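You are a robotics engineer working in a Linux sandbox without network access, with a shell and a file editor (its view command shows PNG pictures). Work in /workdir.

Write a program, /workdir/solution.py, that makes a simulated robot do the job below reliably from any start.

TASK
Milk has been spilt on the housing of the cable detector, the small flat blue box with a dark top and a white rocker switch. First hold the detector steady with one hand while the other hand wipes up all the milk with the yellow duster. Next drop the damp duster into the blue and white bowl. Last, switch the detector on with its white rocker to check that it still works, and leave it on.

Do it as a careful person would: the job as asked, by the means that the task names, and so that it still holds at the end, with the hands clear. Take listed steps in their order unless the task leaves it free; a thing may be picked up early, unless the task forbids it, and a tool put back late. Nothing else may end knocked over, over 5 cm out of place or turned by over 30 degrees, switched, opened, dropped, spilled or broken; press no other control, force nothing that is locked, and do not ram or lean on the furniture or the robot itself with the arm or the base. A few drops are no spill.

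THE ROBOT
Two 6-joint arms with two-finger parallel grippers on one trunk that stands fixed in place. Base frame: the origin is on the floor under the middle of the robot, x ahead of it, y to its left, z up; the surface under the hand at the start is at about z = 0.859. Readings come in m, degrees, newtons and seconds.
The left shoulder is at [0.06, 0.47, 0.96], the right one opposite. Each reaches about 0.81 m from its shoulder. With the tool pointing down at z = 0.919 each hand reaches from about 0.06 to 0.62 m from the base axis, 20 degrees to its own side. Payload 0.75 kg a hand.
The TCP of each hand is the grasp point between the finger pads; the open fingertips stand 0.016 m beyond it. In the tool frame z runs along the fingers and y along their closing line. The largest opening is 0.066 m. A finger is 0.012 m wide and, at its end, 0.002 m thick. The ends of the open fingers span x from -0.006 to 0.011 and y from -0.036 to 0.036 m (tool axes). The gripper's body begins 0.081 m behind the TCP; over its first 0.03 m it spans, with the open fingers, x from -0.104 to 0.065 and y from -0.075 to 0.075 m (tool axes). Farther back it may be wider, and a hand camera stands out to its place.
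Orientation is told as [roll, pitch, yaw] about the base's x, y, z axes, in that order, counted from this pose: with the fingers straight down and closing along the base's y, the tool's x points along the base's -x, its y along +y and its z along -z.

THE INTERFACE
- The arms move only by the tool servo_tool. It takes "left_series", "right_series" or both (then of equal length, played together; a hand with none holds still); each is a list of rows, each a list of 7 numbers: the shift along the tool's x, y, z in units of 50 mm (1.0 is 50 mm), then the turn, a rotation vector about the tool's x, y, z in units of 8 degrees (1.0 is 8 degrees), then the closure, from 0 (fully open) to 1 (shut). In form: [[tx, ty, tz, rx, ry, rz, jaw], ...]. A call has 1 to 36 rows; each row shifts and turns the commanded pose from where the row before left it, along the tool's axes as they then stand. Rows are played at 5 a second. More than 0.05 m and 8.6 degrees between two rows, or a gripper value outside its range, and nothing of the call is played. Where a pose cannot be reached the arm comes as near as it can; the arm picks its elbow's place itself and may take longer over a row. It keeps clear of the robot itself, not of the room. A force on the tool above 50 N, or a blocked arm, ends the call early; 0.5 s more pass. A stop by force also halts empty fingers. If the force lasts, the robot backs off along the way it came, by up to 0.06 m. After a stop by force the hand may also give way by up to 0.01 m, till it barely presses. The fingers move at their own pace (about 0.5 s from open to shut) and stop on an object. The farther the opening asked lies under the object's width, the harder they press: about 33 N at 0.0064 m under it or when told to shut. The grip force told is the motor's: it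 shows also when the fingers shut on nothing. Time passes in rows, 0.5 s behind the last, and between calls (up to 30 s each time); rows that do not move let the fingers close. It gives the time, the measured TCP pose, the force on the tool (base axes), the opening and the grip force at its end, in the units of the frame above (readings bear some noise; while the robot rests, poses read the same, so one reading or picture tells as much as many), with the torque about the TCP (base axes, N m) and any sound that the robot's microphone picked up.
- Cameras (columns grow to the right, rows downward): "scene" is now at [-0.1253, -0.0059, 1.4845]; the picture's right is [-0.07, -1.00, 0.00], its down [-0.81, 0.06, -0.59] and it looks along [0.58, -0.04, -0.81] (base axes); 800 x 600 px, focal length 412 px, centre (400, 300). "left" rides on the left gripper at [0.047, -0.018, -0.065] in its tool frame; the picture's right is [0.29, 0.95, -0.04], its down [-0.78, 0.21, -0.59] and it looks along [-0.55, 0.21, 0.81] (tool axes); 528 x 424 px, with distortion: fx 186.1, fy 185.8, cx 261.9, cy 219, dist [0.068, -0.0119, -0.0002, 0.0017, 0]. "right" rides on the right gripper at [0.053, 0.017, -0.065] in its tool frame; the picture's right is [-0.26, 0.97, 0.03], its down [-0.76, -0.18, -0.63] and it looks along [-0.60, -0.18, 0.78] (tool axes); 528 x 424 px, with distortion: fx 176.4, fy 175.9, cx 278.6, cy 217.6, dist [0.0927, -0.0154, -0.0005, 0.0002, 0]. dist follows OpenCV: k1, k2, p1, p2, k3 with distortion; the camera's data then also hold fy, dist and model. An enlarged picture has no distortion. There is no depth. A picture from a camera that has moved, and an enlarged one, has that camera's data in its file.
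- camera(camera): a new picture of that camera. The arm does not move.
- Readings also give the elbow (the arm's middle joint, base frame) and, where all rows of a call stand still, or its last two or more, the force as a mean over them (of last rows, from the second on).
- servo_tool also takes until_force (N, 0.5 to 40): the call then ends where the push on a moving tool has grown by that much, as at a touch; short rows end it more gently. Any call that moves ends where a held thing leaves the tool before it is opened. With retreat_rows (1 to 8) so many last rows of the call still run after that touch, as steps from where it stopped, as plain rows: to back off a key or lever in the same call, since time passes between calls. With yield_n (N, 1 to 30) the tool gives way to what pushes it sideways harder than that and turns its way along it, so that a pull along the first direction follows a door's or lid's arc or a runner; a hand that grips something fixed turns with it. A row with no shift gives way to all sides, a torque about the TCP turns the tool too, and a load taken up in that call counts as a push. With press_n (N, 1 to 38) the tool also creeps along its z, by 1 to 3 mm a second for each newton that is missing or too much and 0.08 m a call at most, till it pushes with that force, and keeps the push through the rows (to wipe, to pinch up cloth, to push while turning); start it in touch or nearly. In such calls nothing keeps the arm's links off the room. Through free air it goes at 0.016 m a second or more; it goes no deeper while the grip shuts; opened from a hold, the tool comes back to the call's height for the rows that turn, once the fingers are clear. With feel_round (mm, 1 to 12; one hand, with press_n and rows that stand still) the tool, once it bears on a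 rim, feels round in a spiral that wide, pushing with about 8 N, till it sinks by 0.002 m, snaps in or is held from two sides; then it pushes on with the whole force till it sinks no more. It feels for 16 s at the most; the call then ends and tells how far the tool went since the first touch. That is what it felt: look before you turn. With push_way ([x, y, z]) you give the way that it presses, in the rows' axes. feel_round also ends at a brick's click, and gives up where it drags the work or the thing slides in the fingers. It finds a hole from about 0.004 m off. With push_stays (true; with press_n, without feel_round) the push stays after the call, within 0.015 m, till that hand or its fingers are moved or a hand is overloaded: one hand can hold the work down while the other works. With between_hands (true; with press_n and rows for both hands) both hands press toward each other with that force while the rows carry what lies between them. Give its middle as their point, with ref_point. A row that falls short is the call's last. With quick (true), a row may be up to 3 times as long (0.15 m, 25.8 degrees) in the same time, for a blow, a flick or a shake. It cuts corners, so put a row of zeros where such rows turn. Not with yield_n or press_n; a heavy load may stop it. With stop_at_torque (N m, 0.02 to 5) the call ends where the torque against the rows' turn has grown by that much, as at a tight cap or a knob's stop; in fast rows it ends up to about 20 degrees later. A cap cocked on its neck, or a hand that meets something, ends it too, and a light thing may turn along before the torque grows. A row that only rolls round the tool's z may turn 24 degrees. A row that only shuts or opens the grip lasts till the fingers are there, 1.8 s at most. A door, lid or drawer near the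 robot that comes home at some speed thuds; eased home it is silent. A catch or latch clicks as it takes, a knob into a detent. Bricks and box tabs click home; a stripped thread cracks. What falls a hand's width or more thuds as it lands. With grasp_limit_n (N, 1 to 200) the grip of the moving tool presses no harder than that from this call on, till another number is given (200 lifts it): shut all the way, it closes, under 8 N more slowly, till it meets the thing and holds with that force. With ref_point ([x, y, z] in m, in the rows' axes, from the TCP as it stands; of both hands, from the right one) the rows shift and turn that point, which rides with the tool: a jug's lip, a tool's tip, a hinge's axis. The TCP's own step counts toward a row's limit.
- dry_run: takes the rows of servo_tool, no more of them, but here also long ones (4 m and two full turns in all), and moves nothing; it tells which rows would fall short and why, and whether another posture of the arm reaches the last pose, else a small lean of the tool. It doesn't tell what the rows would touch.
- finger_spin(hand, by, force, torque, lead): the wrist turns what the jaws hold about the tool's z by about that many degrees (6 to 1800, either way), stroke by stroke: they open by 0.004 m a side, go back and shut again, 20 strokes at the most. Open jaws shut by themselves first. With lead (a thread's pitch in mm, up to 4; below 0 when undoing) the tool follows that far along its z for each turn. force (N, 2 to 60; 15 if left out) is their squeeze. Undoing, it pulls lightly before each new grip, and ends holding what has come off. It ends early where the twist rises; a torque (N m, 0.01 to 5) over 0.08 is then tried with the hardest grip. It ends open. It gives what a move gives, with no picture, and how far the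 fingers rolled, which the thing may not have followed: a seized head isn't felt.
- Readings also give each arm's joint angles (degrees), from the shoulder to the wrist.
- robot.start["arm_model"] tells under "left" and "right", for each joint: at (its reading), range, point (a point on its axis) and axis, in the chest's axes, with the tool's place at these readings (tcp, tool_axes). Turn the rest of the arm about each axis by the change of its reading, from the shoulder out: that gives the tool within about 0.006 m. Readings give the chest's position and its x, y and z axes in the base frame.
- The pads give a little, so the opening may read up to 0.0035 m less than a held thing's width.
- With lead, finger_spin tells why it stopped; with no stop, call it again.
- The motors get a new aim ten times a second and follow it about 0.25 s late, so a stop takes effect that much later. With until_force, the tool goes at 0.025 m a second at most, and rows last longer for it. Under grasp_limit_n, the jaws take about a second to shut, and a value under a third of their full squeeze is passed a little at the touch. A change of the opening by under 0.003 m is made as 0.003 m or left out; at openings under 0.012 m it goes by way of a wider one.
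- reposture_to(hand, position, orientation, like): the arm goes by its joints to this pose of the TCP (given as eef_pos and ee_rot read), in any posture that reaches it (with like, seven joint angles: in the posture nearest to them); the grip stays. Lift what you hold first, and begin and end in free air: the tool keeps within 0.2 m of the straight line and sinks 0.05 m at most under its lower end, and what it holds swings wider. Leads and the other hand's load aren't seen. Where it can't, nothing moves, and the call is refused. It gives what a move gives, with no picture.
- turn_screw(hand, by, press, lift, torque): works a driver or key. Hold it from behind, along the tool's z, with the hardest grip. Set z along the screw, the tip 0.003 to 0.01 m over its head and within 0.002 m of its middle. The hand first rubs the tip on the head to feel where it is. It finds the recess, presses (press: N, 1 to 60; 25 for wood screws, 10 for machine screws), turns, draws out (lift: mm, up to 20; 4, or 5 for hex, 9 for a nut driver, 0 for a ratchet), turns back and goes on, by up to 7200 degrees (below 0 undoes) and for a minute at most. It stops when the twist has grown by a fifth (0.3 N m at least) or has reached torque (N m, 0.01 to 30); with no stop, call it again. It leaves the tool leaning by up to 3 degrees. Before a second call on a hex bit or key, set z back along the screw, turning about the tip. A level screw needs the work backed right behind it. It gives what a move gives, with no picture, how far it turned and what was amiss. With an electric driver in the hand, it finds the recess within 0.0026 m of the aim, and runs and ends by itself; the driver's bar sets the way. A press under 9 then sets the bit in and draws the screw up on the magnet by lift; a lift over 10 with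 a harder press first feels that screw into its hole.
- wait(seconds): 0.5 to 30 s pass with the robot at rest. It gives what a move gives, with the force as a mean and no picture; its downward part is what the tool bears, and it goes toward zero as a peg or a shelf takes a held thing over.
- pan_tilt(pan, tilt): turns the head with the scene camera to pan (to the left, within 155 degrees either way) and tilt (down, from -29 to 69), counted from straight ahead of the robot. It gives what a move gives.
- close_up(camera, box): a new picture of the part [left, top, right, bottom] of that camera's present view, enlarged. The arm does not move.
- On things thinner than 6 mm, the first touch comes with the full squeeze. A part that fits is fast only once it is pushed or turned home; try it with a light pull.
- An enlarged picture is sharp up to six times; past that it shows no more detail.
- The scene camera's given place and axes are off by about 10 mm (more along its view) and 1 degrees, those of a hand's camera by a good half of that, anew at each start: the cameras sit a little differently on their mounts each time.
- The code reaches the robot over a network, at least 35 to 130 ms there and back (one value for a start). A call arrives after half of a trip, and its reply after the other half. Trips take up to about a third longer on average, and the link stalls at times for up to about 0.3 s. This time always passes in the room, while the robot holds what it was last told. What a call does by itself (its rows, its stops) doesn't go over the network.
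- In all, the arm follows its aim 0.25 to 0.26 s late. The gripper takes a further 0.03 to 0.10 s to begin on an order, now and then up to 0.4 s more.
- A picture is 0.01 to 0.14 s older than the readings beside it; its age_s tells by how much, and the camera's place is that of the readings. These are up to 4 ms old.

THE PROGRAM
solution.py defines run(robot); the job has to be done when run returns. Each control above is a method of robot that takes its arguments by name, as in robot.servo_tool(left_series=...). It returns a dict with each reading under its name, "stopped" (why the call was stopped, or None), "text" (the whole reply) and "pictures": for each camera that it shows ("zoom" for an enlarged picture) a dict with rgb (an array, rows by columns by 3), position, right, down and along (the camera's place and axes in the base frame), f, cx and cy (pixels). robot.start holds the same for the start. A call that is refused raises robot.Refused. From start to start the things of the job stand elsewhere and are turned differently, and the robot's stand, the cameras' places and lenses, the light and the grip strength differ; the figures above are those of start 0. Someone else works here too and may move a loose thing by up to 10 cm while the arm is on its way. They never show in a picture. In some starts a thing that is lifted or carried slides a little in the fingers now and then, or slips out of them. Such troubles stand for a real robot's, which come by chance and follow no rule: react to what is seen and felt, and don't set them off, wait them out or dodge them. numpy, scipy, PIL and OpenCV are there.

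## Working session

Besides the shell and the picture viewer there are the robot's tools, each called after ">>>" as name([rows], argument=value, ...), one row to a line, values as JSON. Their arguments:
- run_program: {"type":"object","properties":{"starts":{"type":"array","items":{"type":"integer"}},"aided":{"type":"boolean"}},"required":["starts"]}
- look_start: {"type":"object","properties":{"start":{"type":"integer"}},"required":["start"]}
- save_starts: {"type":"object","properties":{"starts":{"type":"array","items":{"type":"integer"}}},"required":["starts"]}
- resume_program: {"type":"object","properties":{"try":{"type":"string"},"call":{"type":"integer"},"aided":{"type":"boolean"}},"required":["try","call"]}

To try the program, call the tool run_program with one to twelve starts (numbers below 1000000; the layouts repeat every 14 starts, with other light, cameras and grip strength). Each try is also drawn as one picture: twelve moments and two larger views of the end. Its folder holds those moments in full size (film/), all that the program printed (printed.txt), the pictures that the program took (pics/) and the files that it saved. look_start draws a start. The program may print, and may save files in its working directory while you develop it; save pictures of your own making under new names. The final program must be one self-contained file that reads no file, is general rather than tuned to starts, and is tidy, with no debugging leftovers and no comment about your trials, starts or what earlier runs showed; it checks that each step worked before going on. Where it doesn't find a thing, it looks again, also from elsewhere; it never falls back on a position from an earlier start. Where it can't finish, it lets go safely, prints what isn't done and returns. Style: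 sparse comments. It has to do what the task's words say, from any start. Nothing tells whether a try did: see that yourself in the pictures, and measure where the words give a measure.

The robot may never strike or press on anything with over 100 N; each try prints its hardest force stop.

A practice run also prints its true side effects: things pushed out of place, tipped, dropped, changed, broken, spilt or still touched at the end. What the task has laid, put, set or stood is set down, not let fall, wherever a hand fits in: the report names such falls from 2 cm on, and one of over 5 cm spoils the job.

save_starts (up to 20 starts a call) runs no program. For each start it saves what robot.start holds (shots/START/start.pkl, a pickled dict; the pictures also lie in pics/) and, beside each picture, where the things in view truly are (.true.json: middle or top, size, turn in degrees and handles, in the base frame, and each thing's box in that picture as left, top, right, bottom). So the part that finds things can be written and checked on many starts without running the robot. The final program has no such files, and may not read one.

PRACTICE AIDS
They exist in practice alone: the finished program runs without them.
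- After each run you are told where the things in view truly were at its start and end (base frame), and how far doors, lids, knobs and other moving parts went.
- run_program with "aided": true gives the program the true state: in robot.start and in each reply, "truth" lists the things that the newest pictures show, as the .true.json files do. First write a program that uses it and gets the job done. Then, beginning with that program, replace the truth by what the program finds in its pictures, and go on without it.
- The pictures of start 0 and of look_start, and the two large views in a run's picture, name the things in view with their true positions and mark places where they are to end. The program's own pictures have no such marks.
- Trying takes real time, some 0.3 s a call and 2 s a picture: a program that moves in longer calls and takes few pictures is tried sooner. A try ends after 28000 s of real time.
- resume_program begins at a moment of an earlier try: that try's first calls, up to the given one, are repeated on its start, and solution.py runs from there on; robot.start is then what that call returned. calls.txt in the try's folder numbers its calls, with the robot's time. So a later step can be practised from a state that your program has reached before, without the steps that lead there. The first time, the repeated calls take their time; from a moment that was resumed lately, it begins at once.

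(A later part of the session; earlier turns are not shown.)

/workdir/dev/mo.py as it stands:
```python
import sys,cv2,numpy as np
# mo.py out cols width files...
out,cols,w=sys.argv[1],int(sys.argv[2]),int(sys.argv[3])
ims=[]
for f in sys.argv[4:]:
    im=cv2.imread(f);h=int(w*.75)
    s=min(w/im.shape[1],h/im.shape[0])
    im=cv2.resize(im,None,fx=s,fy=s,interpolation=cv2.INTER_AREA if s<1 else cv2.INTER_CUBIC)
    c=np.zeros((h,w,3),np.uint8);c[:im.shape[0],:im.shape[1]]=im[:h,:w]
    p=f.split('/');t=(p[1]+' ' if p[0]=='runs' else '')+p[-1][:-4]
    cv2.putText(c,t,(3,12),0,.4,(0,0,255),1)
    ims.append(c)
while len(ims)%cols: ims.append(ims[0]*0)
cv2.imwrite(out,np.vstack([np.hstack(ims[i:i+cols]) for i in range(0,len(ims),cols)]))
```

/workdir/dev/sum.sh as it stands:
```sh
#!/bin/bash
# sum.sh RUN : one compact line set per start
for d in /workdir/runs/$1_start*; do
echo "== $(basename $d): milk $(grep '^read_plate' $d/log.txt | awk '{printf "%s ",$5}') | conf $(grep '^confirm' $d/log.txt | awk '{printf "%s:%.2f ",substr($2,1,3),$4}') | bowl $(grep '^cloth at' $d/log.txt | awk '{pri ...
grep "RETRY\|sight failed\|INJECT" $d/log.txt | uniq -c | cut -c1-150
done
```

>>> run_program(starts=[15,16,17,18,22,20,10])

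```text
start 15: the program ran to its end; ended at 161 s after 90 calls; force stops 0; side effects: none; picture: runs/015_start15/film.png
truly, at the start (base frame, m): yellow duster middle [0.349, -0.091, 0.865], its own corners [[0.32, -0.222, 0.864], [0.32, -0.221, 0.866], [0.311, 0.034, 0.866], [0.31, 0.036, 0.865]], 53% lying open; cable detector middle [0.343, 0.124, 0.879], turned 121.0 degrees; cereal bowl middle [0.546, 0.168, 0.899], turned 57.0 degrees; cable detector switch middle [0.366, 0.085, 0.898], turned to -12.0 degrees (shut -12.0, open 12.0); moisture meter middle [0.306, 0.528, 0.877], turned -113.0 degrees; moisture meter switch middle [0.323, 0.571, 0.894], turned to -12.0 degrees (shut -12.0, open 12.0); vice jaw middle [0.567, -0.226, 0.964], slid to 0.0 (shut 0.0, open 0.064); vice handle middle [0.599, -0.305, 0.908], turned to 0.0 degrees (shut 0.0, open 2880.0); painted skirting length middle [0.563, 0.548, 0.875], turned -92.0 degrees
truly, at the end (base frame, m): yellow duster middle [0.558, 0.178, 0.905], its own corners [[0.51, 0.191, 0.884], [0.521, 0.188, 0.873], [0.517, 0.186, 0.876], [0.517, 0.191, 0.879]], 19% lying open; cable detector middle [0.342, 0.123, 0.879], turned 121.0 degrees; cereal bowl middle [0.546, 0.168, 0.899], turned 57.0 degrees; cable detector switch middle [0.365, 0.085, 0.898], turned to 12.0 degrees (shut -12.0, open 12.0); moisture meter middle [0.306, 0.528, 0.877], turned -113.0 degrees; moisture meter switch middle [0.323, 0.571, 0.894], turned to -12.0 degrees (shut -12.0, open 12.0); vice jaw middle [0.567, -0.226, 0.964], slid to 0.0 (shut 0.0, open 0.064); pipe press trigger middle [0.327, 0.757, 1.018], slid to -0.0 (shut 0.0, open 0.008); press jaw middle [0.265, 0.776, 1.064], slid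 to -0.0 (shut 0.0, open 0.018); pipe press middle [0.352, 0.762, 1.021], turned -173.0 degrees; vice handle middle [0.599, -0.305, 0.908], turned to 0.0 degrees (shut 0.0, open 2880.0); painted skirting length middle [0.563, 0.548, 0.875], turned -92.0 degrees
truly, parts that move: cable detector switch turns from -12 (shut) to 12 (open) degrees: -12 at the start, -12 to 12 on the way, 12 at the end; moisture meter switch turns from -12 (shut) to 12 (open) degrees: -12 at the start, -12 to -12 on the way, -12 at the end; vice jaw slides from 0 (shut) to 64 (open) mm: 0 at the start, 0 to 0 on the way, 0 at the end; vice handle turns from 0 (shut) to 2880 (open) degrees: 0 at the start, 0 to 0 on the way, 0 at the end; pipe press trigger slides from 0 (shut) to 8 (open) mm: -0 at the start, -0 to -0 on the way, -0 at the end; press jaw slides from 0 (shut) to 18 (open) mm: -0 at the start, -0 to -0 on the way, -0 at the end
Done: the milk is wiped up, the duster is in the bowl and the detector is on.

start 16: the program ran to its end; ended at 181 s after 100 calls; force stops 0; side effects: none; picture: runs/015_start16/film.png
truly, at the start (base frame, m): yellow duster middle [0.306, -0.14, 0.87], its own corners [[0.273, -0.27, 0.87], [0.273, -0.269, 0.871], [0.273, -0.014, 0.871], [0.271, -0.012, 0.87]], 53% lying open; cable detector middle [0.304, 0.102, 0.884], turned 66.0 degrees; cereal bowl middle [0.461, 0.121, 0.9], turned 99.0 degrees; cable detector switch middle [0.285, 0.061, 0.903], turned to -12.0 degrees (shut -12.0, open 12.0); vice jaw middle [0.519, -0.283, 0.969], slid to 0.0 (shut 0.0, open 0.064); moisture meter middle [0.276, 0.48, 0.882], turned -89.0 degrees; moisture meter switch middle [0.275, 0.527, 0.899], turned to -12.0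 degrees (shut -12.0, open 12.0); oak block middle [0.666, 0.092, 0.911], turned -55.0 degrees
truly, at the end (base frame, m): yellow duster middle [0.456, 0.121, 0.902], its own corners [[0.479, 0.128, 0.878], [0.481, 0.123, 0.877], [0.483, 0.16, 0.886], [0.48, 0.159, 0.883]], 14% lying open; cable detector middle [0.302, 0.101, 0.884], turned 66.0 degrees; cereal bowl middle [0.461, 0.121, 0.9], turned 99.0 degrees; cable detector switch middle [0.284, 0.06, 0.903], turned to 12.0 degrees (shut -12.0, open 12.0); moisture meter middle [0.276, 0.48, 0.882], turned -89.0 degrees; moisture meter switch middle [0.275, 0.527, 0.899], turned to -12.0 degrees (shut -12.0, open 12.0); vice jaw middle [0.519, -0.283, 0.969], slid to 0.0 (shut 0.0, open 0.064); pipe press middle [0.339, 0.713, 1.026], turned -175.0 degrees; vice handle middle [0.549, -0.363, 0.913], turned to 0.0 degrees (shut 0.0, open 2880.0); pipe press battery middle [0.346, 0.711, 0.895], turned -175.0 degrees; painted skirting length middle [0.556, 0.501, 0.88], turned -92.0 degrees
truly, parts that move: cable detector switch turns from -12 (shut) to 12 (open) degrees: -12 at the start, -12 to 12 on the way, 12 at the end; vice jaw slides from 0 (shut) to 64 (open) mm: 0 at the start, 0 to 0 on the way, 0 at the end; moisture meter switch turns from -12 (shut) to 12 (open) degrees: -12 at the start, -12 to -12 on the way, -12 at the end; vice handle turns from 0 (shut) to 2880 (open) degrees: 0 at the start, 0 to 0 on the way, 0 at the end
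Done: the milk is wiped up, the duster is in the bowl and the detector is on.

start 17: the program ran to its end; ended at 421 s after 232 calls; force stops 0; side effects: none; picture: runs/015_start17/film.png
truly, at the start (base frame, m): yellow duster middle [0.371, -0.173, 0.869], its own corners [[0.347, -0.305, 0.868], [0.347, -0.304, 0.87], [0.33, -0.05, 0.87], [0.328, -0.047, 0.869]], 53% lying open; cable detector middle [0.374, 0.045, 0.882], turned -38.0 degrees; cereal bowl middle [0.68, 0.182, 0.904], turned 80.0 degrees; cable detector switch middle [0.338, 0.073, 0.901], turned to -12.0 degrees (shut -12.0, open 12.0); vice jaw middle [0.594, -0.301, 0.967], slid to 0.0 (shut 0.0, open 0.064); moisture meter middle [0.315, 0.456, 0.88], turned -92.0 degrees
truly, at the end (base frame, m): yellow duster middle [0.686, 0.168, 0.894], its own corners [[0.728, 0.138, 0.919], [0.722, 0.137, 0.92], [0.689, 0.143, 0.901], [0.687, 0.146, 0.906]], 18% lying open; cable detector middle [0.364, 0.058, 0.882], turned -37.0 degrees; cereal bowl middle [0.68, 0.182, 0.904], turned 80.0 degrees; cable detector switch middle [0.329, 0.085, 0.901], turned to 12.0 degrees (shut -12.0, open 12.0); moisture meter middle [0.315, 0.456, 0.88], turned -92.0 degrees; moisture meter switch middle [0.317, 0.502, 0.897], turned to -12.0 degrees (shut -12.0, open 12.0); pipe press trigger middle [0.321, 0.673, 1.022], slid to -0.0 (shut 0.0, open 0.008); pipe press middle [0.345, 0.68, 1.025], turned -171.0 degrees; vice jaw middle [0.594, -0.301, 0.967], slid to 0.0 (shut 0.0, open 0.064); pipe press battery middle [0.353, 0.678, 0.893], turned -171.0 degrees; vice handle middle [0.629, -0.379, 0.911], turned to 0.0 degrees (shut 0.0, open 2880.0); painted skirting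 length middle [0.585, 0.508, 0.878], turned -87.0 degrees
truly, parts that move: cable detector switch turns from -12 (shut) to 12 (open) degrees: -12 at the start, -12 to 12 on the way, 12 at the end; vice jaw slides from 0 (shut) to 64 (open) mm: 0 at the start, 0 to 0 on the way, 0 at the end; moisture meter switch turns from -12 (shut) to 12 (open) degrees: -12 at the start, -12 to -12 on the way, -12 at the end; vice handle turns from 0 (shut) to 2880 (open) degrees: 0 at the start, 0 to 0 on the way, 0 at the end; pipe press trigger slides from 0 (shut) to 8 (open) mm: -0 at the start, -0 to -0 on the way, -0 at the end; digital level switch turns from -12 (shut) to 12 (open) degrees: -12 at the start, -12 to -12 on the way, -12 at the end
Done: the milk is wiped up, the duster is in the bowl and the detector is on.

start 18: the program ran to its end; ended at 187 s after 105 calls; force stops 0; side effects: none; picture: runs/015_start18/film.png
truly, at the start (base frame, m): yellow duster middle [0.337, -0.132, 0.855], its own corners [[0.294, -0.259, 0.854], [0.295, -0.258, 0.856], [0.313, -0.004, 0.856], [0.312, -0.001, 0.854]], 53% lying open; cable detector middle [0.348, 0.088, 0.868], turned 69.0 degrees; cereal bowl middle [0.532, 0.147, 0.887], turned 117.0 degrees; cable detector switch middle [0.332, 0.046, 0.887], turned to -12.0 degrees (shut -12.0, open 12.0); vice jaw middle [0.539, -0.29, 0.953], slid to 0.0 (shut 0.0, open 0.064); moisture meter middle [0.354, 0.5, 0.866], turned -97.0 degrees; moisture meter switch middle [0.36, 0.546, 0.883], turned to -12.0 degrees (shut -12.0, open 12.0)
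truly, at the end (base frame, m): yellow duster middle [0.538, 0.14, 0.879], its own corners [[0.491, 0.138, 0.871], [0.509, 0.128, 0.863], [0.489, 0.145, 0.873], [0.488, 0.143, 0.872]], 16% lying open; cable detector middle [0.348, 0.087, 0.868], turned 69.0 degrees; cereal bowl middle [0.532, 0.147, 0.887], turned 117.0 degrees; cable detector switch middle [0.332, 0.045, 0.887], turned to 12.0 degrees (shut -12.0, open 12.0); moisture meter middle [0.354, 0.5, 0.866], turned -97.0 degrees; moisture meter switch middle [0.36, 0.546, 0.883], turned to -12.0 degrees (shut -12.0, open 12.0); vice jaw middle [0.539, -0.29, 0.953], slid to 0.0 (shut 0.0, open 0.064); press jaw middle [0.347, 0.739, 1.054], slid to -0.0 (shut 0.0, open 0.018); pipe press trigger middle [0.407, 0.713, 1.008], slid to -0.0 (shut 0.0, open 0.008); vice handle middle [0.563, -0.372, 0.897], turned to 0.0 degrees (shut 0.0, open 2880.0); pipe press middle [0.432, 0.716, 1.01], turned -179.0 degrees; pipe press battery middle [0.439, 0.714, 0.879], turned -179.0 degrees
truly, parts that move: cable detector switch turns from -12 (shut) to 12 (open) degrees: -12 at the start, -12 to 12 on the way, 12 at the end; vice jaw slides from 0 (shut) to 64 (open) mm: 0 at the start, 0 to 0 on the way, 0 at the end; moisture meter switch turns from -12 (shut) to 12 (open) degrees: -12 at the start, -12 to -12 on the way, -12 at the end; vice handle turns from 0 (shut) to 2880 (open) degrees: 0 at the start, 0 to 0 on the way, 0 at the end; pipe press trigger slides from 0 (shut) to 8 (open) mm: -0 at the start, -0 to -0 on the way, -0 at the end; press jaw slides from 0 (shut) to 18 (open) mm: -0 at the start, -0 to -0 on the way, -0 at the end
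Done: the milk is wiped up, the duster is in the bowl and the detector is on.

start 22: the program ran to its end; ended at 285 s after 168 calls; force stops 0; side effects: none; picture: runs/015_start22/film.png
truly, at the start (base frame, m): yellow duster middle [0.383, -0.153, 0.858], its own corners [[0.363, -0.285, 0.858], [0.363, -0.284, 0.859], [0.337, -0.03, 0.859], [0.335, -0.028, 0.858]], 53% lying open; cable detector middle [0.355, 0.083, 0.872], turned 147.0 degrees; cereal bowl middle [0.629, 0.203, 0.89], turned 1.0 degrees; cable detector switch middle [0.393, 0.058, 0.891], turned to -12.0 degrees (shut -12.0, open 12.0); moisture meter middle [0.308, 0.459, 0.87], turned -139.0 degrees; moisture meter switch middle [0.342, 0.489, 0.887], turned to -12.0 degrees (shut -12.0, open 12.0); vice jaw middle [0.61, -0.273, 0.957], slid to 0.0 (shut 0.0, open 0.064)
truly, at the end (base frame, m): yellow duster middle [0.389, -0.144, 0.867], its own corners [[0.391, -0.158, 0.857], [0.411, -0.106, 0.858], [0.386, -0.164, 0.859], [0.387, -0.161, 0.858]], 18% lying open; cable detector middle [0.352, 0.087, 0.872], turned 147.0 degrees; cereal bowl middle [0.629, 0.203, 0.89], turned 1.0 degrees; cable detector switch middle [0.39, 0.062, 0.891], turned to -12.0 degrees (shut -12.0, open 12.0); moisture meter middle [0.308, 0.459, 0.87], turned -139.0 degrees; moisture meter switch middle [0.342, 0.489, 0.887], turned to -12.0 degrees (shut -12.0, open 12.0); press jaw middle [0.24, 0.707, 1.057], slid to -0.0 (shut 0.0, open 0.018); pipe press trigger middle [0.304, 0.692, 1.011], slid to -0.0 (shut 0.0, open 0.008); pipe press middle [0.328, 0.699, 1.014], turned -169.0 degrees; pipe press battery middle [0.336, 0.698, 0.883], turned -169.0 degrees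; vice jaw middle [0.61, -0.273, 0.957], slid to 0.0 (shut 0.0, open 0.064); painted skirting length middle [0.582, 0.525, 0.868], turned -84.0 degrees
truly, parts that move: cable detector switch turns from -12 (shut) to 12 (open) degrees: -12 at the start, -12 to -12 on the way, -12 at the end; moisture meter switch turns from -12 (shut) to 12 (open) degrees: -12 at the start, -12 to -12 on the way, -12 at the end; vice jaw slides from 0 (shut) to 64 (open) mm: 0 at the start, 0 to 0 on the way, 0 at the end; vice handle turns from 0 (shut) to 2880 (open) degrees: 0 at the start, 0 to 0 on the way, 0 at the end; pipe press trigger slides from 0 (shut) to 8 (open) mm: -0 at the start, -0 to -0 on the way, -0 at the end; press jaw slides from 0 (shut) to 18 (open) mm: -0 at the start, -0 to -0 on the way, -0 at the end
Not done: drop the duster into the bowl, switch the detector on (the other hand doesn't catch the duster).

start 20: the program ran to its end; ended at 139 s after 83 calls; force stops 0; side effects: none; picture: runs/015_start20/film.png
truly, at the start (base frame, m): yellow duster middle [0.294, -0.112, 0.86], its own corners [[0.259, -0.242, 0.86], [0.259, -0.241, 0.861], [0.262, 0.014, 0.861], [0.26, 0.017, 0.86]], 53% lying open; cable detector middle [0.299, 0.133, 0.874], turned -37.0 degrees; cereal bowl middle [0.514, 0.104, 0.894], turned -97.0 degrees; cable detector switch middle [0.262, 0.16, 0.893], turned to -12.0 degrees (shut -12.0, open 12.0); vice jaw middle [0.506, -0.257, 0.959], slid to 0.0 (shut 0.0, open 0.064); vice handle middle [0.534, -0.338, 0.903], turned to 0.0 degrees (shut 0.0, open 2880.0); moisture meter middle [0.287, 0.502, 0.872], turned -80.0 degrees; moisture meter switch middle [0.279, 0.547, 0.889],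 turned to -12.0 degrees (shut -12.0, open 12.0)
truly, at the end (base frame, m): yellow duster middle [0.519, 0.113, 0.885], its own corners [[0.536, 0.1, 0.868], [0.543, 0.099, 0.875], [0.488, 0.121, 0.868], [0.512, 0.125, 0.868]], 14% lying open; cable detector middle [0.295, 0.136, 0.874], turned -37.0 degrees; cereal bowl middle [0.514, 0.104, 0.894], turned -97.0 degrees; cable detector switch middle [0.26, 0.163, 0.893], turned to 12.0 degrees (shut -12.0, open 12.0); moisture meter middle [0.287, 0.502, 0.872], turned -80.0 degrees; moisture meter switch middle [0.279, 0.547, 0.889], turned to -12.0 degrees (shut -12.0, open 12.0); vice jaw middle [0.506, -0.257, 0.959], slid to 0.0 (shut 0.0, open 0.064); vice handle middle [0.534, -0.338, 0.903], turned to 0.0 degrees (shut 0.0, open 2880.0); pipe press trigger middle [0.309, 0.736, 1.013], slid to -0.0 (shut 0.0, open 0.008); pipe press middle [0.334, 0.74, 1.016], turned -175.0 degrees; press jaw middle [0.248, 0.758, 1.059], slid to -0.0 (shut 0.0, open 0.018); painted skirting length middle [0.554, 0.559, 0.87], turned -94.0 degrees; pipe press battery middle [0.342, 0.738, 0.885], turned -175.0 degrees
truly, parts that move: cable detector switch turns from -12 (shut) to 12 (open) degrees: -12 at the start, -12 to 12 on the way, 12 at the end; vice jaw slides from 0 (shut) to 64 (open) mm: 0 at the start, 0 to 0 on the way, 0 at the end; vice handle turns from 0 (shut) to 2880 (open) degrees: 0 at the start, 0 to 0 on the way, 0 at the end; moisture meter switch turns from -12 (shut) to 12 (open) degrees: -12 at the start, -12 to -12 on the way, -12 at the end; pipe press trigger slides from 0 (shut) to 8 (open) mm: -0 at the start, -0 to -0 on the way, -0 at the end; press jaw slides from 0 (shut) to 18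 (open) mm: -0 at the start, -0 to -0 on the way, -0 at the end
Done: the milk is wiped up, the duster is in the bowl and the detector is on.

start 10: the program ran to its end; ended at 139 s after 80 calls; force stops 0; side effects: none; picture: runs/015_start10/film.png
truly, at the start (base frame, m): yellow duster middle [0.285, -0.175, 0.855], its own corners [[0.249, -0.304, 0.855], [0.25, -0.304, 0.856], [0.255, -0.048, 0.857], [0.253, -0.046, 0.855]], 53% lying open; cable detector middle [0.304, 0.053, 0.869], turned 123.0 degrees; cereal bowl middle [0.48, 0.135, 0.891], turned -91.0 degrees; cable detector switch middle [0.329, 0.015, 0.888], turned to -12.0 degrees (shut -12.0, open 12.0); vice jaw middle [0.496, -0.322, 0.954], slid to 0.0 (shut 0.0, open 0.064); oak block middle [0.607, 0.027, 0.896], turned -5.0 degrees; moisture meter middle [0.292, 0.453, 0.867], turned -63.0 degrees
truly, at the end (base frame, m): yellow duster middle [0.484, 0.143, 0.894], its own corners [[0.541, 0.155, 0.902], [0.503, 0.085, 0.885], [0.461, 0.164, 0.868], [0.461, 0.166, 0.867]], 21% lying open; cable detector middle [0.281, 0.051, 0.869], turned 104.0 degrees; cereal bowl middle [0.48, 0.135, 0.891], turned -91.0 degrees; cable detector switch middle [0.292, 0.008, 0.888], turned to 12.0 degrees (shut -12.0, open 12.0); moisture meter switch middle [0.271, 0.495, 0.884], turned to -12.0 degrees (shut -12.0, open 12.0); moisture meter middle [0.292, 0.453, 0.867], turned -63.0 degrees; vice jaw middle [0.496, -0.322, 0.954], slid to 0.0 (shut 0.0, open 0.064); pipe press trigger middle [0.311, 0.672, 1.008], slid to -0.0 (shut 0.0, open 0.008); pipe press middle [0.335, 0.677, 1.011], turned -176.0 degrees; vice handle middle [0.523, -0.403, 0.898], turned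 to 0.0 degrees (shut 0.0, open 2880.0); painted skirting length middle [0.551, 0.447, 0.865], turned -98.0 degrees; pipe press battery middle [0.343, 0.675, 0.88], turned -176.0 degrees
truly, parts that move: cable detector switch turns from -12 (shut) to 12 (open) degrees: -12 at the start, -12 to 12 on the way, 12 at the end; vice jaw slides from 0 (shut) to 64 (open) mm: 0 at the start, 0 to 0 on the way, 0 at the end; moisture meter switch turns from -12 (shut) to 12 (open) degrees: -12 at the start, -12 to -12 on the way, -12 at the end; vice handle turns from 0 (shut) to 2880 (open) degrees: 0 at the start, 0 to 0 on the way, 0 at the end; pipe press trigger slides from 0 (shut) to 8 (open) mm: -0 at the start, -0 to -0 on the way, -0 at the end; digital level switch turns from -12 (shut) to 12 (open) degrees: -12 at the start, -12 to -12 on the way, -12 at the end
Done: the milk is wiped up, the duster is in the bowl and the detector is on.
```

```bash
cd /workdir; dev/sum.sh 015; grep "yellow in" runs/015_start15/log.txt; grep -n "stroke cost" -B12 -A22 runs/015_start10/log.txt | cut -c1-200; grep "plan cost" -A9 runs/015_start10/log.txt | cut -c1-260
```

```text
== 015_start10: milk 1218 0 0 0  | conf det:0.01 dus:0.02 bow:0.01 det:0.12  | bowl 0  | drop <r1.4  | chi 4 2 2 2 11 
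== 015_start15: milk 1176 0 0 0  | conf det:0.01 dus:0.01 bow:0.01 det:0.03  | bowl 0  | drop <l0.2  | chi 4 3 2 4 1 
== 015_start16: milk 1260 1481 0 0 0  | conf det:0.01 dus:0.01 dus:0.01 bow:0.00 det:0.04  | bowl 0  | drop <r1.4  | chi 3 11 1 1 5 3 
      1 INJECT lift
      1 RETRY the duster slipped out of the fingers
== 015_start17: milk 1248 364 366 91 90 79 79 0 0 0 0  | conf det:0.01 dus:0.01 dus:0.01 det:0.01 det:0.00 det:0.01 bow:0.01 det:0.03  | bowl 0  | drop <l0.6  | chi 0 2 1 4 17 1 10 0 2 6 2 0 
      1 INJECT start
      1 RETRY the duster slipped out of the fingers
      1 RETRY the other hand doesn't catch the duster
== 015_start18: milk 1260 0 0 0  | conf det:0.01 dus:0.01 dus:0.01 bow:0.00 det:0.02  | bowl 0  | drop <r3.7  | chi 3 1 8 2 2 0 
      1 INJECT wipe
      1 RETRY the duster slipped out of the fingers
== 015_start20: milk 1258 0 0 0 0  | conf det:0.01 dus:0.01 bow:0.50 det:0.02  | bowl  | drop <r3.9  | chi 4 1 2 0 1 
      1 INJECT bowl
      1 RETRY the bowl has been moved
== 015_start22: milk 1197 0 0 0 0 0 0 0 0  | conf det:0.00 dus:0.01 dus:0.01  | bowl  | drop <l0.2  | chi 5 1 2 1 0 
      1 INJECT carry
      1 RETRY the duster slipped out of the fingers
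      6 RETRY the other hand doesn't catch the duster
yellow in bowl 0
yellow in bowl 1532
23-   joints [-0.4 -0.1 -0.4  2.2  0.4 -0.8] mount [ 3.2 -2.2  2.8] 2 scene [-1.   3.1  2.9] [-0.5 -0.2  0.3]
24-pinch 0.268 <r tip [ 282. -164.  862.] lean 0 to 0 br -0 | d 0.393 q 0 57 54> [0. 0. 0.]
25-  . 33.4 <r tip [ 292.  -80. 1001.] lean 0 to 49 br 1 | d 0.517 q -0 87 58> F [-2.100 -5.200 1.100] w 0.066 0.0    
26-learn right surprise [0.5 1.6 1.7 0.1 1.2 0.2] (479, 575) chi2 2.167
27-   joints [-0.6 -0.1 -0.4  2.8  0.3 -1. ] mount [ 3.4 -2.1  2.6] 2 scene [-0.2  3.4  2.9] [-0.5 -0.1  0.3]
28-  . 37.4 <r tip [ 282. -162.  890.] lean 0 to 70 br -0 | d 0.402 q 0 61 54> F [2.100 3.400 6.400] w 0.066 0.0    
29-confirm duster 0.633 0.016
30-  . 38.2 <r tip [ 283. -164.  873.] lean 0 to -62 br -0 | d 0.397 q -0 59 54> F [1.100 4.000 6.700] w 0.066 0.0    
31-  . 43.6 <r tip [ 284. -163.  859.] lean 1 to 32 br -0 | d 0.392 q -0 56 54> F [-0.500 0.500 13.300] w 0.0036 33.0 8   
32-  . 45.0 <r tip [ 278. -170.  911.] lean 3 to -122 br 0 | d 0.413 q -0 69 54> F [-0.800 -2.700 -9.200] w 0.0036 32.7    
33-  . 47.2 <r tip [ 282. -163. 1057.] lean 0 to -127 br 0 | d 0.488 q 0 93 54> F [-2.100 -1.900 -10.000] w 0.0036 33.1    
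34-find_bowl 1.445
35:stroke cost 0.814 [<r tip [ 260.   21. 1000.] lean 40 to 105 br 128 | d 0.471 q 37 53 -83> <r tip [ 356.   83. 1000.] lean 40 to 105 br 128 | d 0.570 q 34 68 -78>]
36-  . 53.0 <r tip [ 263.   20. 1022.] lean 41 to 103 br 129 | d 0.474 q 37 54 -83> F [0.900 0.700 5.700] w 0.0033 32.6    
37-  . 54.6 <r tip [274.  32. 943.] lean 40 to 106 br 128 | d 0.467 q 42 48 -90> F [1.200 1.100 5.800] w 0.0033 32.6    
38-  . 55.4 <r tip [276.  33. 931.] lean 40 to 105 br 128 | d 0.464 q 43 47 -92> F [3.900 3.200 6.500] w 0.0033 32.8    
39-  . 58.3 <r tip [349.  79. 922.] lean 40 to 106 br 127 | d 0.540 q 38 57 -87> F [-15.800 -18.900 -2.400] w 0.0033 33.3    
40-  . 64.4 <r tip [262.  20. 980.] lean 38 to 107 br 126 | d 0.471 q 37 54 -83> F [-1.000 -1.200 -10.700] w 0.0033 33.3    
41-  . 65.5 <r tip [277.  36. 964.] lean 42 to 103 br 130 | d 0.470 q 41 48 -90> F [2.000 3.500 6.600] w 0.0033 33.1    
42-  . 66.5 <r tip [277.  33. 922.] lean 40 to 106 br 128 | d 0.462 q 44 46 -94> F [2.500 4.400 6.500] w 0.0033 33.2    
43-  . 69.5 <r tip [349.  77. 915.] lean 39 to 106 br 127 | d 0.538 q 38 56 -87> F [-16.700 -19.300 -1.600] w 0.0033 33.2    
44-  . 76.1 <r tip [263.  19. 979.] lean 39 to 107 br 126 | d 0.469 q 37 53 -84> F [-0.300 -2.200 -10.000] w 0.0033 33.6    
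45-  . 79.6 <r tip [ 281. -163. 1059.] lean 1 to 120 br 54 | d 0.487 q 1 93 -1> F [0.700 -0.100 -9.600] w 0.0033 32.7    
46-  . 81.2 <l tip [273. 114. 892.] lean 18 to -40 br 138 | d 0.382 q 10 43 153> F [-1.900 1.100 -10.400] w 0.0381 0.1    
47-  . 82.1 <l tip [273. 116. 940.] lean 18 to -40 br 138 | d 0.400 q 9 52 155> F [-1.400 1.300 -9.200] w 0.0381 0.0    
48-  . 88.1 <l tip [ 248.  376. 1078.] lean 1 to -131 br -27 | d 0.394 q -1 97 1> F [-0.900 -0.900 -9.600] w 0.066 0.2    
49-spot_plate 1.116
50-read_plate green 0.000 milk 0 max 0.127
51-find_bowl 1.429
52-survey {'detector': True, 'bowl': True, 'duster': True} P([281.   62.1 889.5] yaw 283.4 half [68.6 28.6]) P([ 282. -164.  862.] yaw 90.0 half [130.  35.]) P([492. 144. 926.] yaw 0.0 half [78. 78.])
53-drop cost 1.445 <r tip [485. 135. 931.] lean 50 to 55 br 55 | d 0.581 q 0 34 -0> <r tip [ 484.  133. 1076.] lean 65 to 55 br 55 | d 0.576 q 0 28 -0>
54-  . 96.6 <r tip [ 481.  130. 1093.] lean 66 to 55 br 55 | d 0.577 q -0 29 0> F [-15.200 -22.400 -5.200] w 0.003 33.2    
55-confirm bowl 0.644 0.005
56-  . 100.7 <r tip [488. 137. 934.] lean 51 to 55 br 55 | d 0.584 q -0 34 0> F [-20.700 -28.400 -2.400] w 0.003 33.1    
57-cloth at bowl 0
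plan cost 2.304 <l tip [275. 107. 890.] lean 20 to -42 br 138 | d 0.376 q 10 39 154> [<r tip [ 260.   21. 1000.] lean 40 to 105 br 128 | d 0.481 q 37 55 -83> <r tip [ 356.   83. 1000.] lean 40 to 105 br 128 | d 0.580 q 33 71 -76>] gap [0.045 0.040 0.028 0.031]
  . 17.1 <l tip [255. 125. 967.] lean 19 to -41 br 138 | d 0.392 q 8 55 156> F [7.000 -12.900 3.000] w 0.066 0.0    
learn left surprise [ 4.8  0.8  2.  -1.6 -0.1 -0.1] (335, 377) chi2 1.670
   joints [-0.4 -0.2 -0.2  4.3  0.8 -2.1] mount [ 1.6 -2.3 -2.8] 2 scene [-5.7 -0.7  1.2] [-0.5  0.1  0.1]
  . 19.5 <l tip [273. 107. 931.] lean 21 to -45 br 137 | d 0.387 q 9 45 156> F [0.500 -3.600 6.600] w 0.0381 0.0    
  . 20.4 <l tip [276. 106. 907.] lean 20 to -42 br 138 | d 0.387 q 10 44 154> F [-1.300 0.800 3.800] w 0.0381 0.0    
confirm detector 0.522 0.011
  . 23.8 <l tip [277. 107. 890.] lean 20 to -42 br 138 | d 0.378 q 11 40 153> F [0.600 -2.600 9.600] w 0.0381 0.6    
  . 26.0 <l tip [277. 107. 890.] lean 21 to -42 br 138 | d 0.377 q 11 39 153> F [-0.300 -1.600 12.100] w 0.0381 0.6 6   
  . 28.6 <r tip [287. -90. 999.] lean 0 to -61 br 59 | d 0.513 q -0 87 -0> F [-9.300 -16.300 -9.400] w 0.066 0.0    
```

```bash
cd /workdir && ls runs/015_start10/pics/*.png | xargs -n1 basename | tr '\n' ' '; echo; ls runs/015_start10/film; ls runs/015_start22/pics/*.png | xargs -n1 basename | tr '\n' ' '; grep "INJECT" -A40 runs/015_start22/log.txt | grep -v "spot_\|find_b\|read_pl\|joints" | cut -c1-190
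```

```text
000_left.png 000_right.png 000_scene.png 003_scene.png 004_zoom.png 005_zoom.png 008_left.png 011_left.png 014_zoom.png 018_zoom.png 020_right.png 023_right.png 025_zoom.png 030_zoom.png 032_zoom.png 039_zoom.png 046_zoom.png 056_scene.png 057_zoom.png 058_zoom.png 061_zoom.png 063_zoom.png 068_zoom.png 071_scene.png 072_zoom.png 073_zoom.png 075_left.png 082_zoom.png 091_zoom.png 092_left.png 096_scene.png 097_zoom.png 098_zoom.png 
00_0s.png
01_9s.png
02_24s.png
03_44s.png
04_58s.png
05_69s.png
06_88s.png
07_97s.png
08_109s.png
09_117s.png
10_132s.png
11_139s.png
000_left.png 000_right.png 000_scene.png 003_scene.png 004_zoom.png 005_zoom.png 008_left.png 011_left.png 014_zoom.png 018_zoom.png 021_right.png 023_right.png 026_zoom.png 031_zoom.png 033_zoom.png 042_zoom.png 050_zoom.png 060_scene.png 061_zoom.png 062_zoom.png 071_zoom.png 083_scene.png 084_zoom.png 085_zoom.png 086_zoom.png 088_left.png 092_right.png 095_zoom.png 100_zoom.png 109_zoom.png 115_scene.png 116_zoom.png 117_zoom.png 125_zoom.png 130_scene.png 131_zoom.png 132_zoom.png 140_zoom.png 145_scene.png 146_zoom.png 147_zoom.png 155_zoom.png 160_scene.png 161_zoom.png 162_zoom.png 170_zoom.png 175_scene.png 176_zoom.png 177_zoom.png 184_zoom.png 190_scene.png 191_zoom.png 192_zoom.png INJECT carry
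  . 120.1 <l tip [ 619.  181. 1074.] lean 40 to -28 br -27 | d 0.555 q -2 57 2> F [-21.900 9.800 -8.900] w 0.0 21.1    
RETRY the duster slipped out of the fingers
  . 121.3 <l tip [ 621.  181. 1074.] lean 40 to -28 br -27 | d 0.556 q -2 57 2> F [-18.100 6.800 -8.100] w 0.02 0.0    
  . 122.4 <l tip [ 594.  197. 1101.] lean 39 to -28 br -26 | d 0.547 q -2 60 2> F [21.600 -9.800 7.600] w 0.02 0.0    
  . 125.7 <l tip [ 242.  378. 1089.] lean 2 to -28 br -27 | d 0.393 q -0 100 5> F [10.300 -5.200 7.300] w 0.066 0.0    
survey {'detector': True, 'bowl': True, 'duster': True} P([355.4  69.1 889.5] yaw 326.4 half [68.2 27.9]) P([ 378. -110.  869.] yaw 53.5 half [49.3 38.8]) P([630. 178. 926.] yaw 0.0 half [74
yellow in bowl 0
  . 133.7 <l tip [ 587.  200. 1026.] lean 39 to -27 br -27 | d 0.501 q -2 45 3> F [-16.000 7.100 -4.100] w 0.066 0.0    
  . 136.7 <l tip [ 256.  373. 1074.] lean 1 to -23 br -27 | d 0.387 q -0 97 5> F [11.000 -5.100 7.200] w 0.066 0.0    
yellow in bowl 0
  . 139.1 <r tip [ 376. -115. 1000.] lean 0 to -58 br 48 | d 0.551 q -0 93 2> F [-13.400 -16.400 -8.300] w 0.0655 0.1    
learn right surprise [-0.6 -0.8  0.3  0.1  0.1  0.1] (782, 853) chi2 0.191
pinch 0.435 <r tip [ 378. -110.  869.] lean 0 to 0 br -37 | d 0.508 q -0 71 87> [0. 0. 0.]
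  . 145.3 <r tip [ 382. -105.  898.] lean 0 to 59 br -36 | d 0.520 q 0 76 86> F [2.700 3.000 5.800] w 0.0655 0.0    
confirm duster 0.525 0.006
  . 146.3 <r tip [ 378. -110.  881.] lean 0 to 138 br -37 | d 0.511 q 0 73 87> F [2.700 2.500 6.200] w 0.0655 0.0    
  . 151.6 <r tip [ 381. -105.  862.] lean 2 to 49 br -37 | d 0.506 q -0 68 87> F [6.900 8.800 13.400] w 0.0095 30.1 8   
  . 153.0 <r tip [ 373. -114.  907.] lean 4 to -129 br -36 | d 0.528 q 0 83 87> F [-0.700 -0.200 -8.100] w 0.0085 28.2    
  . 155.5 <r tip [ 378. -112. 1058.] lean 10 to 50 br -37 | d 0.551 q -0 90 87> F [0.400 -0.200 -8.500] w 0.0085 27.3    
handover cost 3.400 <r tip [ 376. -108. 1049.] lean 30 to 89 br 89 | d 0.497 q 23 69 -52> <l tip [ 376. -104. 1002.] lean 60 to -91 br -91 | d 0.507 q -63 41 80>
  . 159.8 <r tip [ 376. -107. 1057.] lean 31 to 87 br 88 | d 0.499 q 23 69 -51> F [13.600 13.000 5.400] w 0.0083 26.8    
  . 160.6 <r tip [ 375. -109. 1054.] lean 30 to 88 br 89 | d 0.498 q 23 69 -52> F [10.800 11.500 6.800] w 0.0083 27.0    
  . 163.7 <l tip [ 374.  -15. 1049.] lean 59 to -91 br -91 | d 0.465 q -61 48 82> F [-12.400 10.100 -1.800] w 0.066 0.0    
  . 164.5 <l tip [ 377.  -35. 1044.] lean 60 to -92 br -92 | d 0.477 q -62 47 82> F [-11.300 13.300 -1.700] w 0.066 0.1    
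  . 166.4 <l tip [ 376. -106. 1001.] lean 60 to -91 br -91 | d 0.508 q -63 41 80> F [-12.400 15.600 -2.000] w 0.066 0.0    
  . 167.8 <l tip [ 377. -107. 1000.] lean 60 to -91 br -91 | d 0.509 q -63 41 80> F [-13.900 15.400 -2.500] w 0.0 22.0    
  . 169.5 <l tip [ 377. -107. 1000.] lean 60 to -91 br -91 | d 0.509 q -63 41 80> F [-7.100 8.200 1.000] w 0.066 0.1    
  . 170.9 <l tip [ 378.  -23. 1038.] lean 59 to -91 br -89 | d 0.469 q -63 47 82> F [12.900 -12.900 -0.300] w 0.066 0.2    
RETRY the other hand doesn't catch the duster
  . 174.0 <l tip [ 252.  377. 1085.] lean 2 to -64 br -27 | d 0.394 q -1 99 7> F [9.300 -4.600 7.000] w 0.066 0.0    
  . 174.0 <r tip [ 380. -172. 1068.] lean 1 to 55 br 43 | d 0.549 q 0 100 2> F [-15.600 -15.100 -11.900] w 0.0083 26.9    
survey {'detector': True, 'bowl': True, 'duster': True} P([355.3  69.  889.5] yaw 326.4 half [68.2 27.9]) P([ 378. -110.  869.] yaw 53.5 half [49.3 38.8]) P([630. 178. 926.] yaw 0.0 half [74
```

```bash
cd /workdir && A=runs/015_start10; B=runs/015_start22/pics; python3 dev/mo.py dev/v.png 3 533 $A/pics/018_zoom.png $A/pics/039_zoom.png $A/pics/046_zoom.png $A/pics/058_zoom.png $B/071_zoom.png $B/084_zoom.png $B/100_zoom.png $B/109_zoom.png $B/116_zoom.png
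```

```text
(no output)
```

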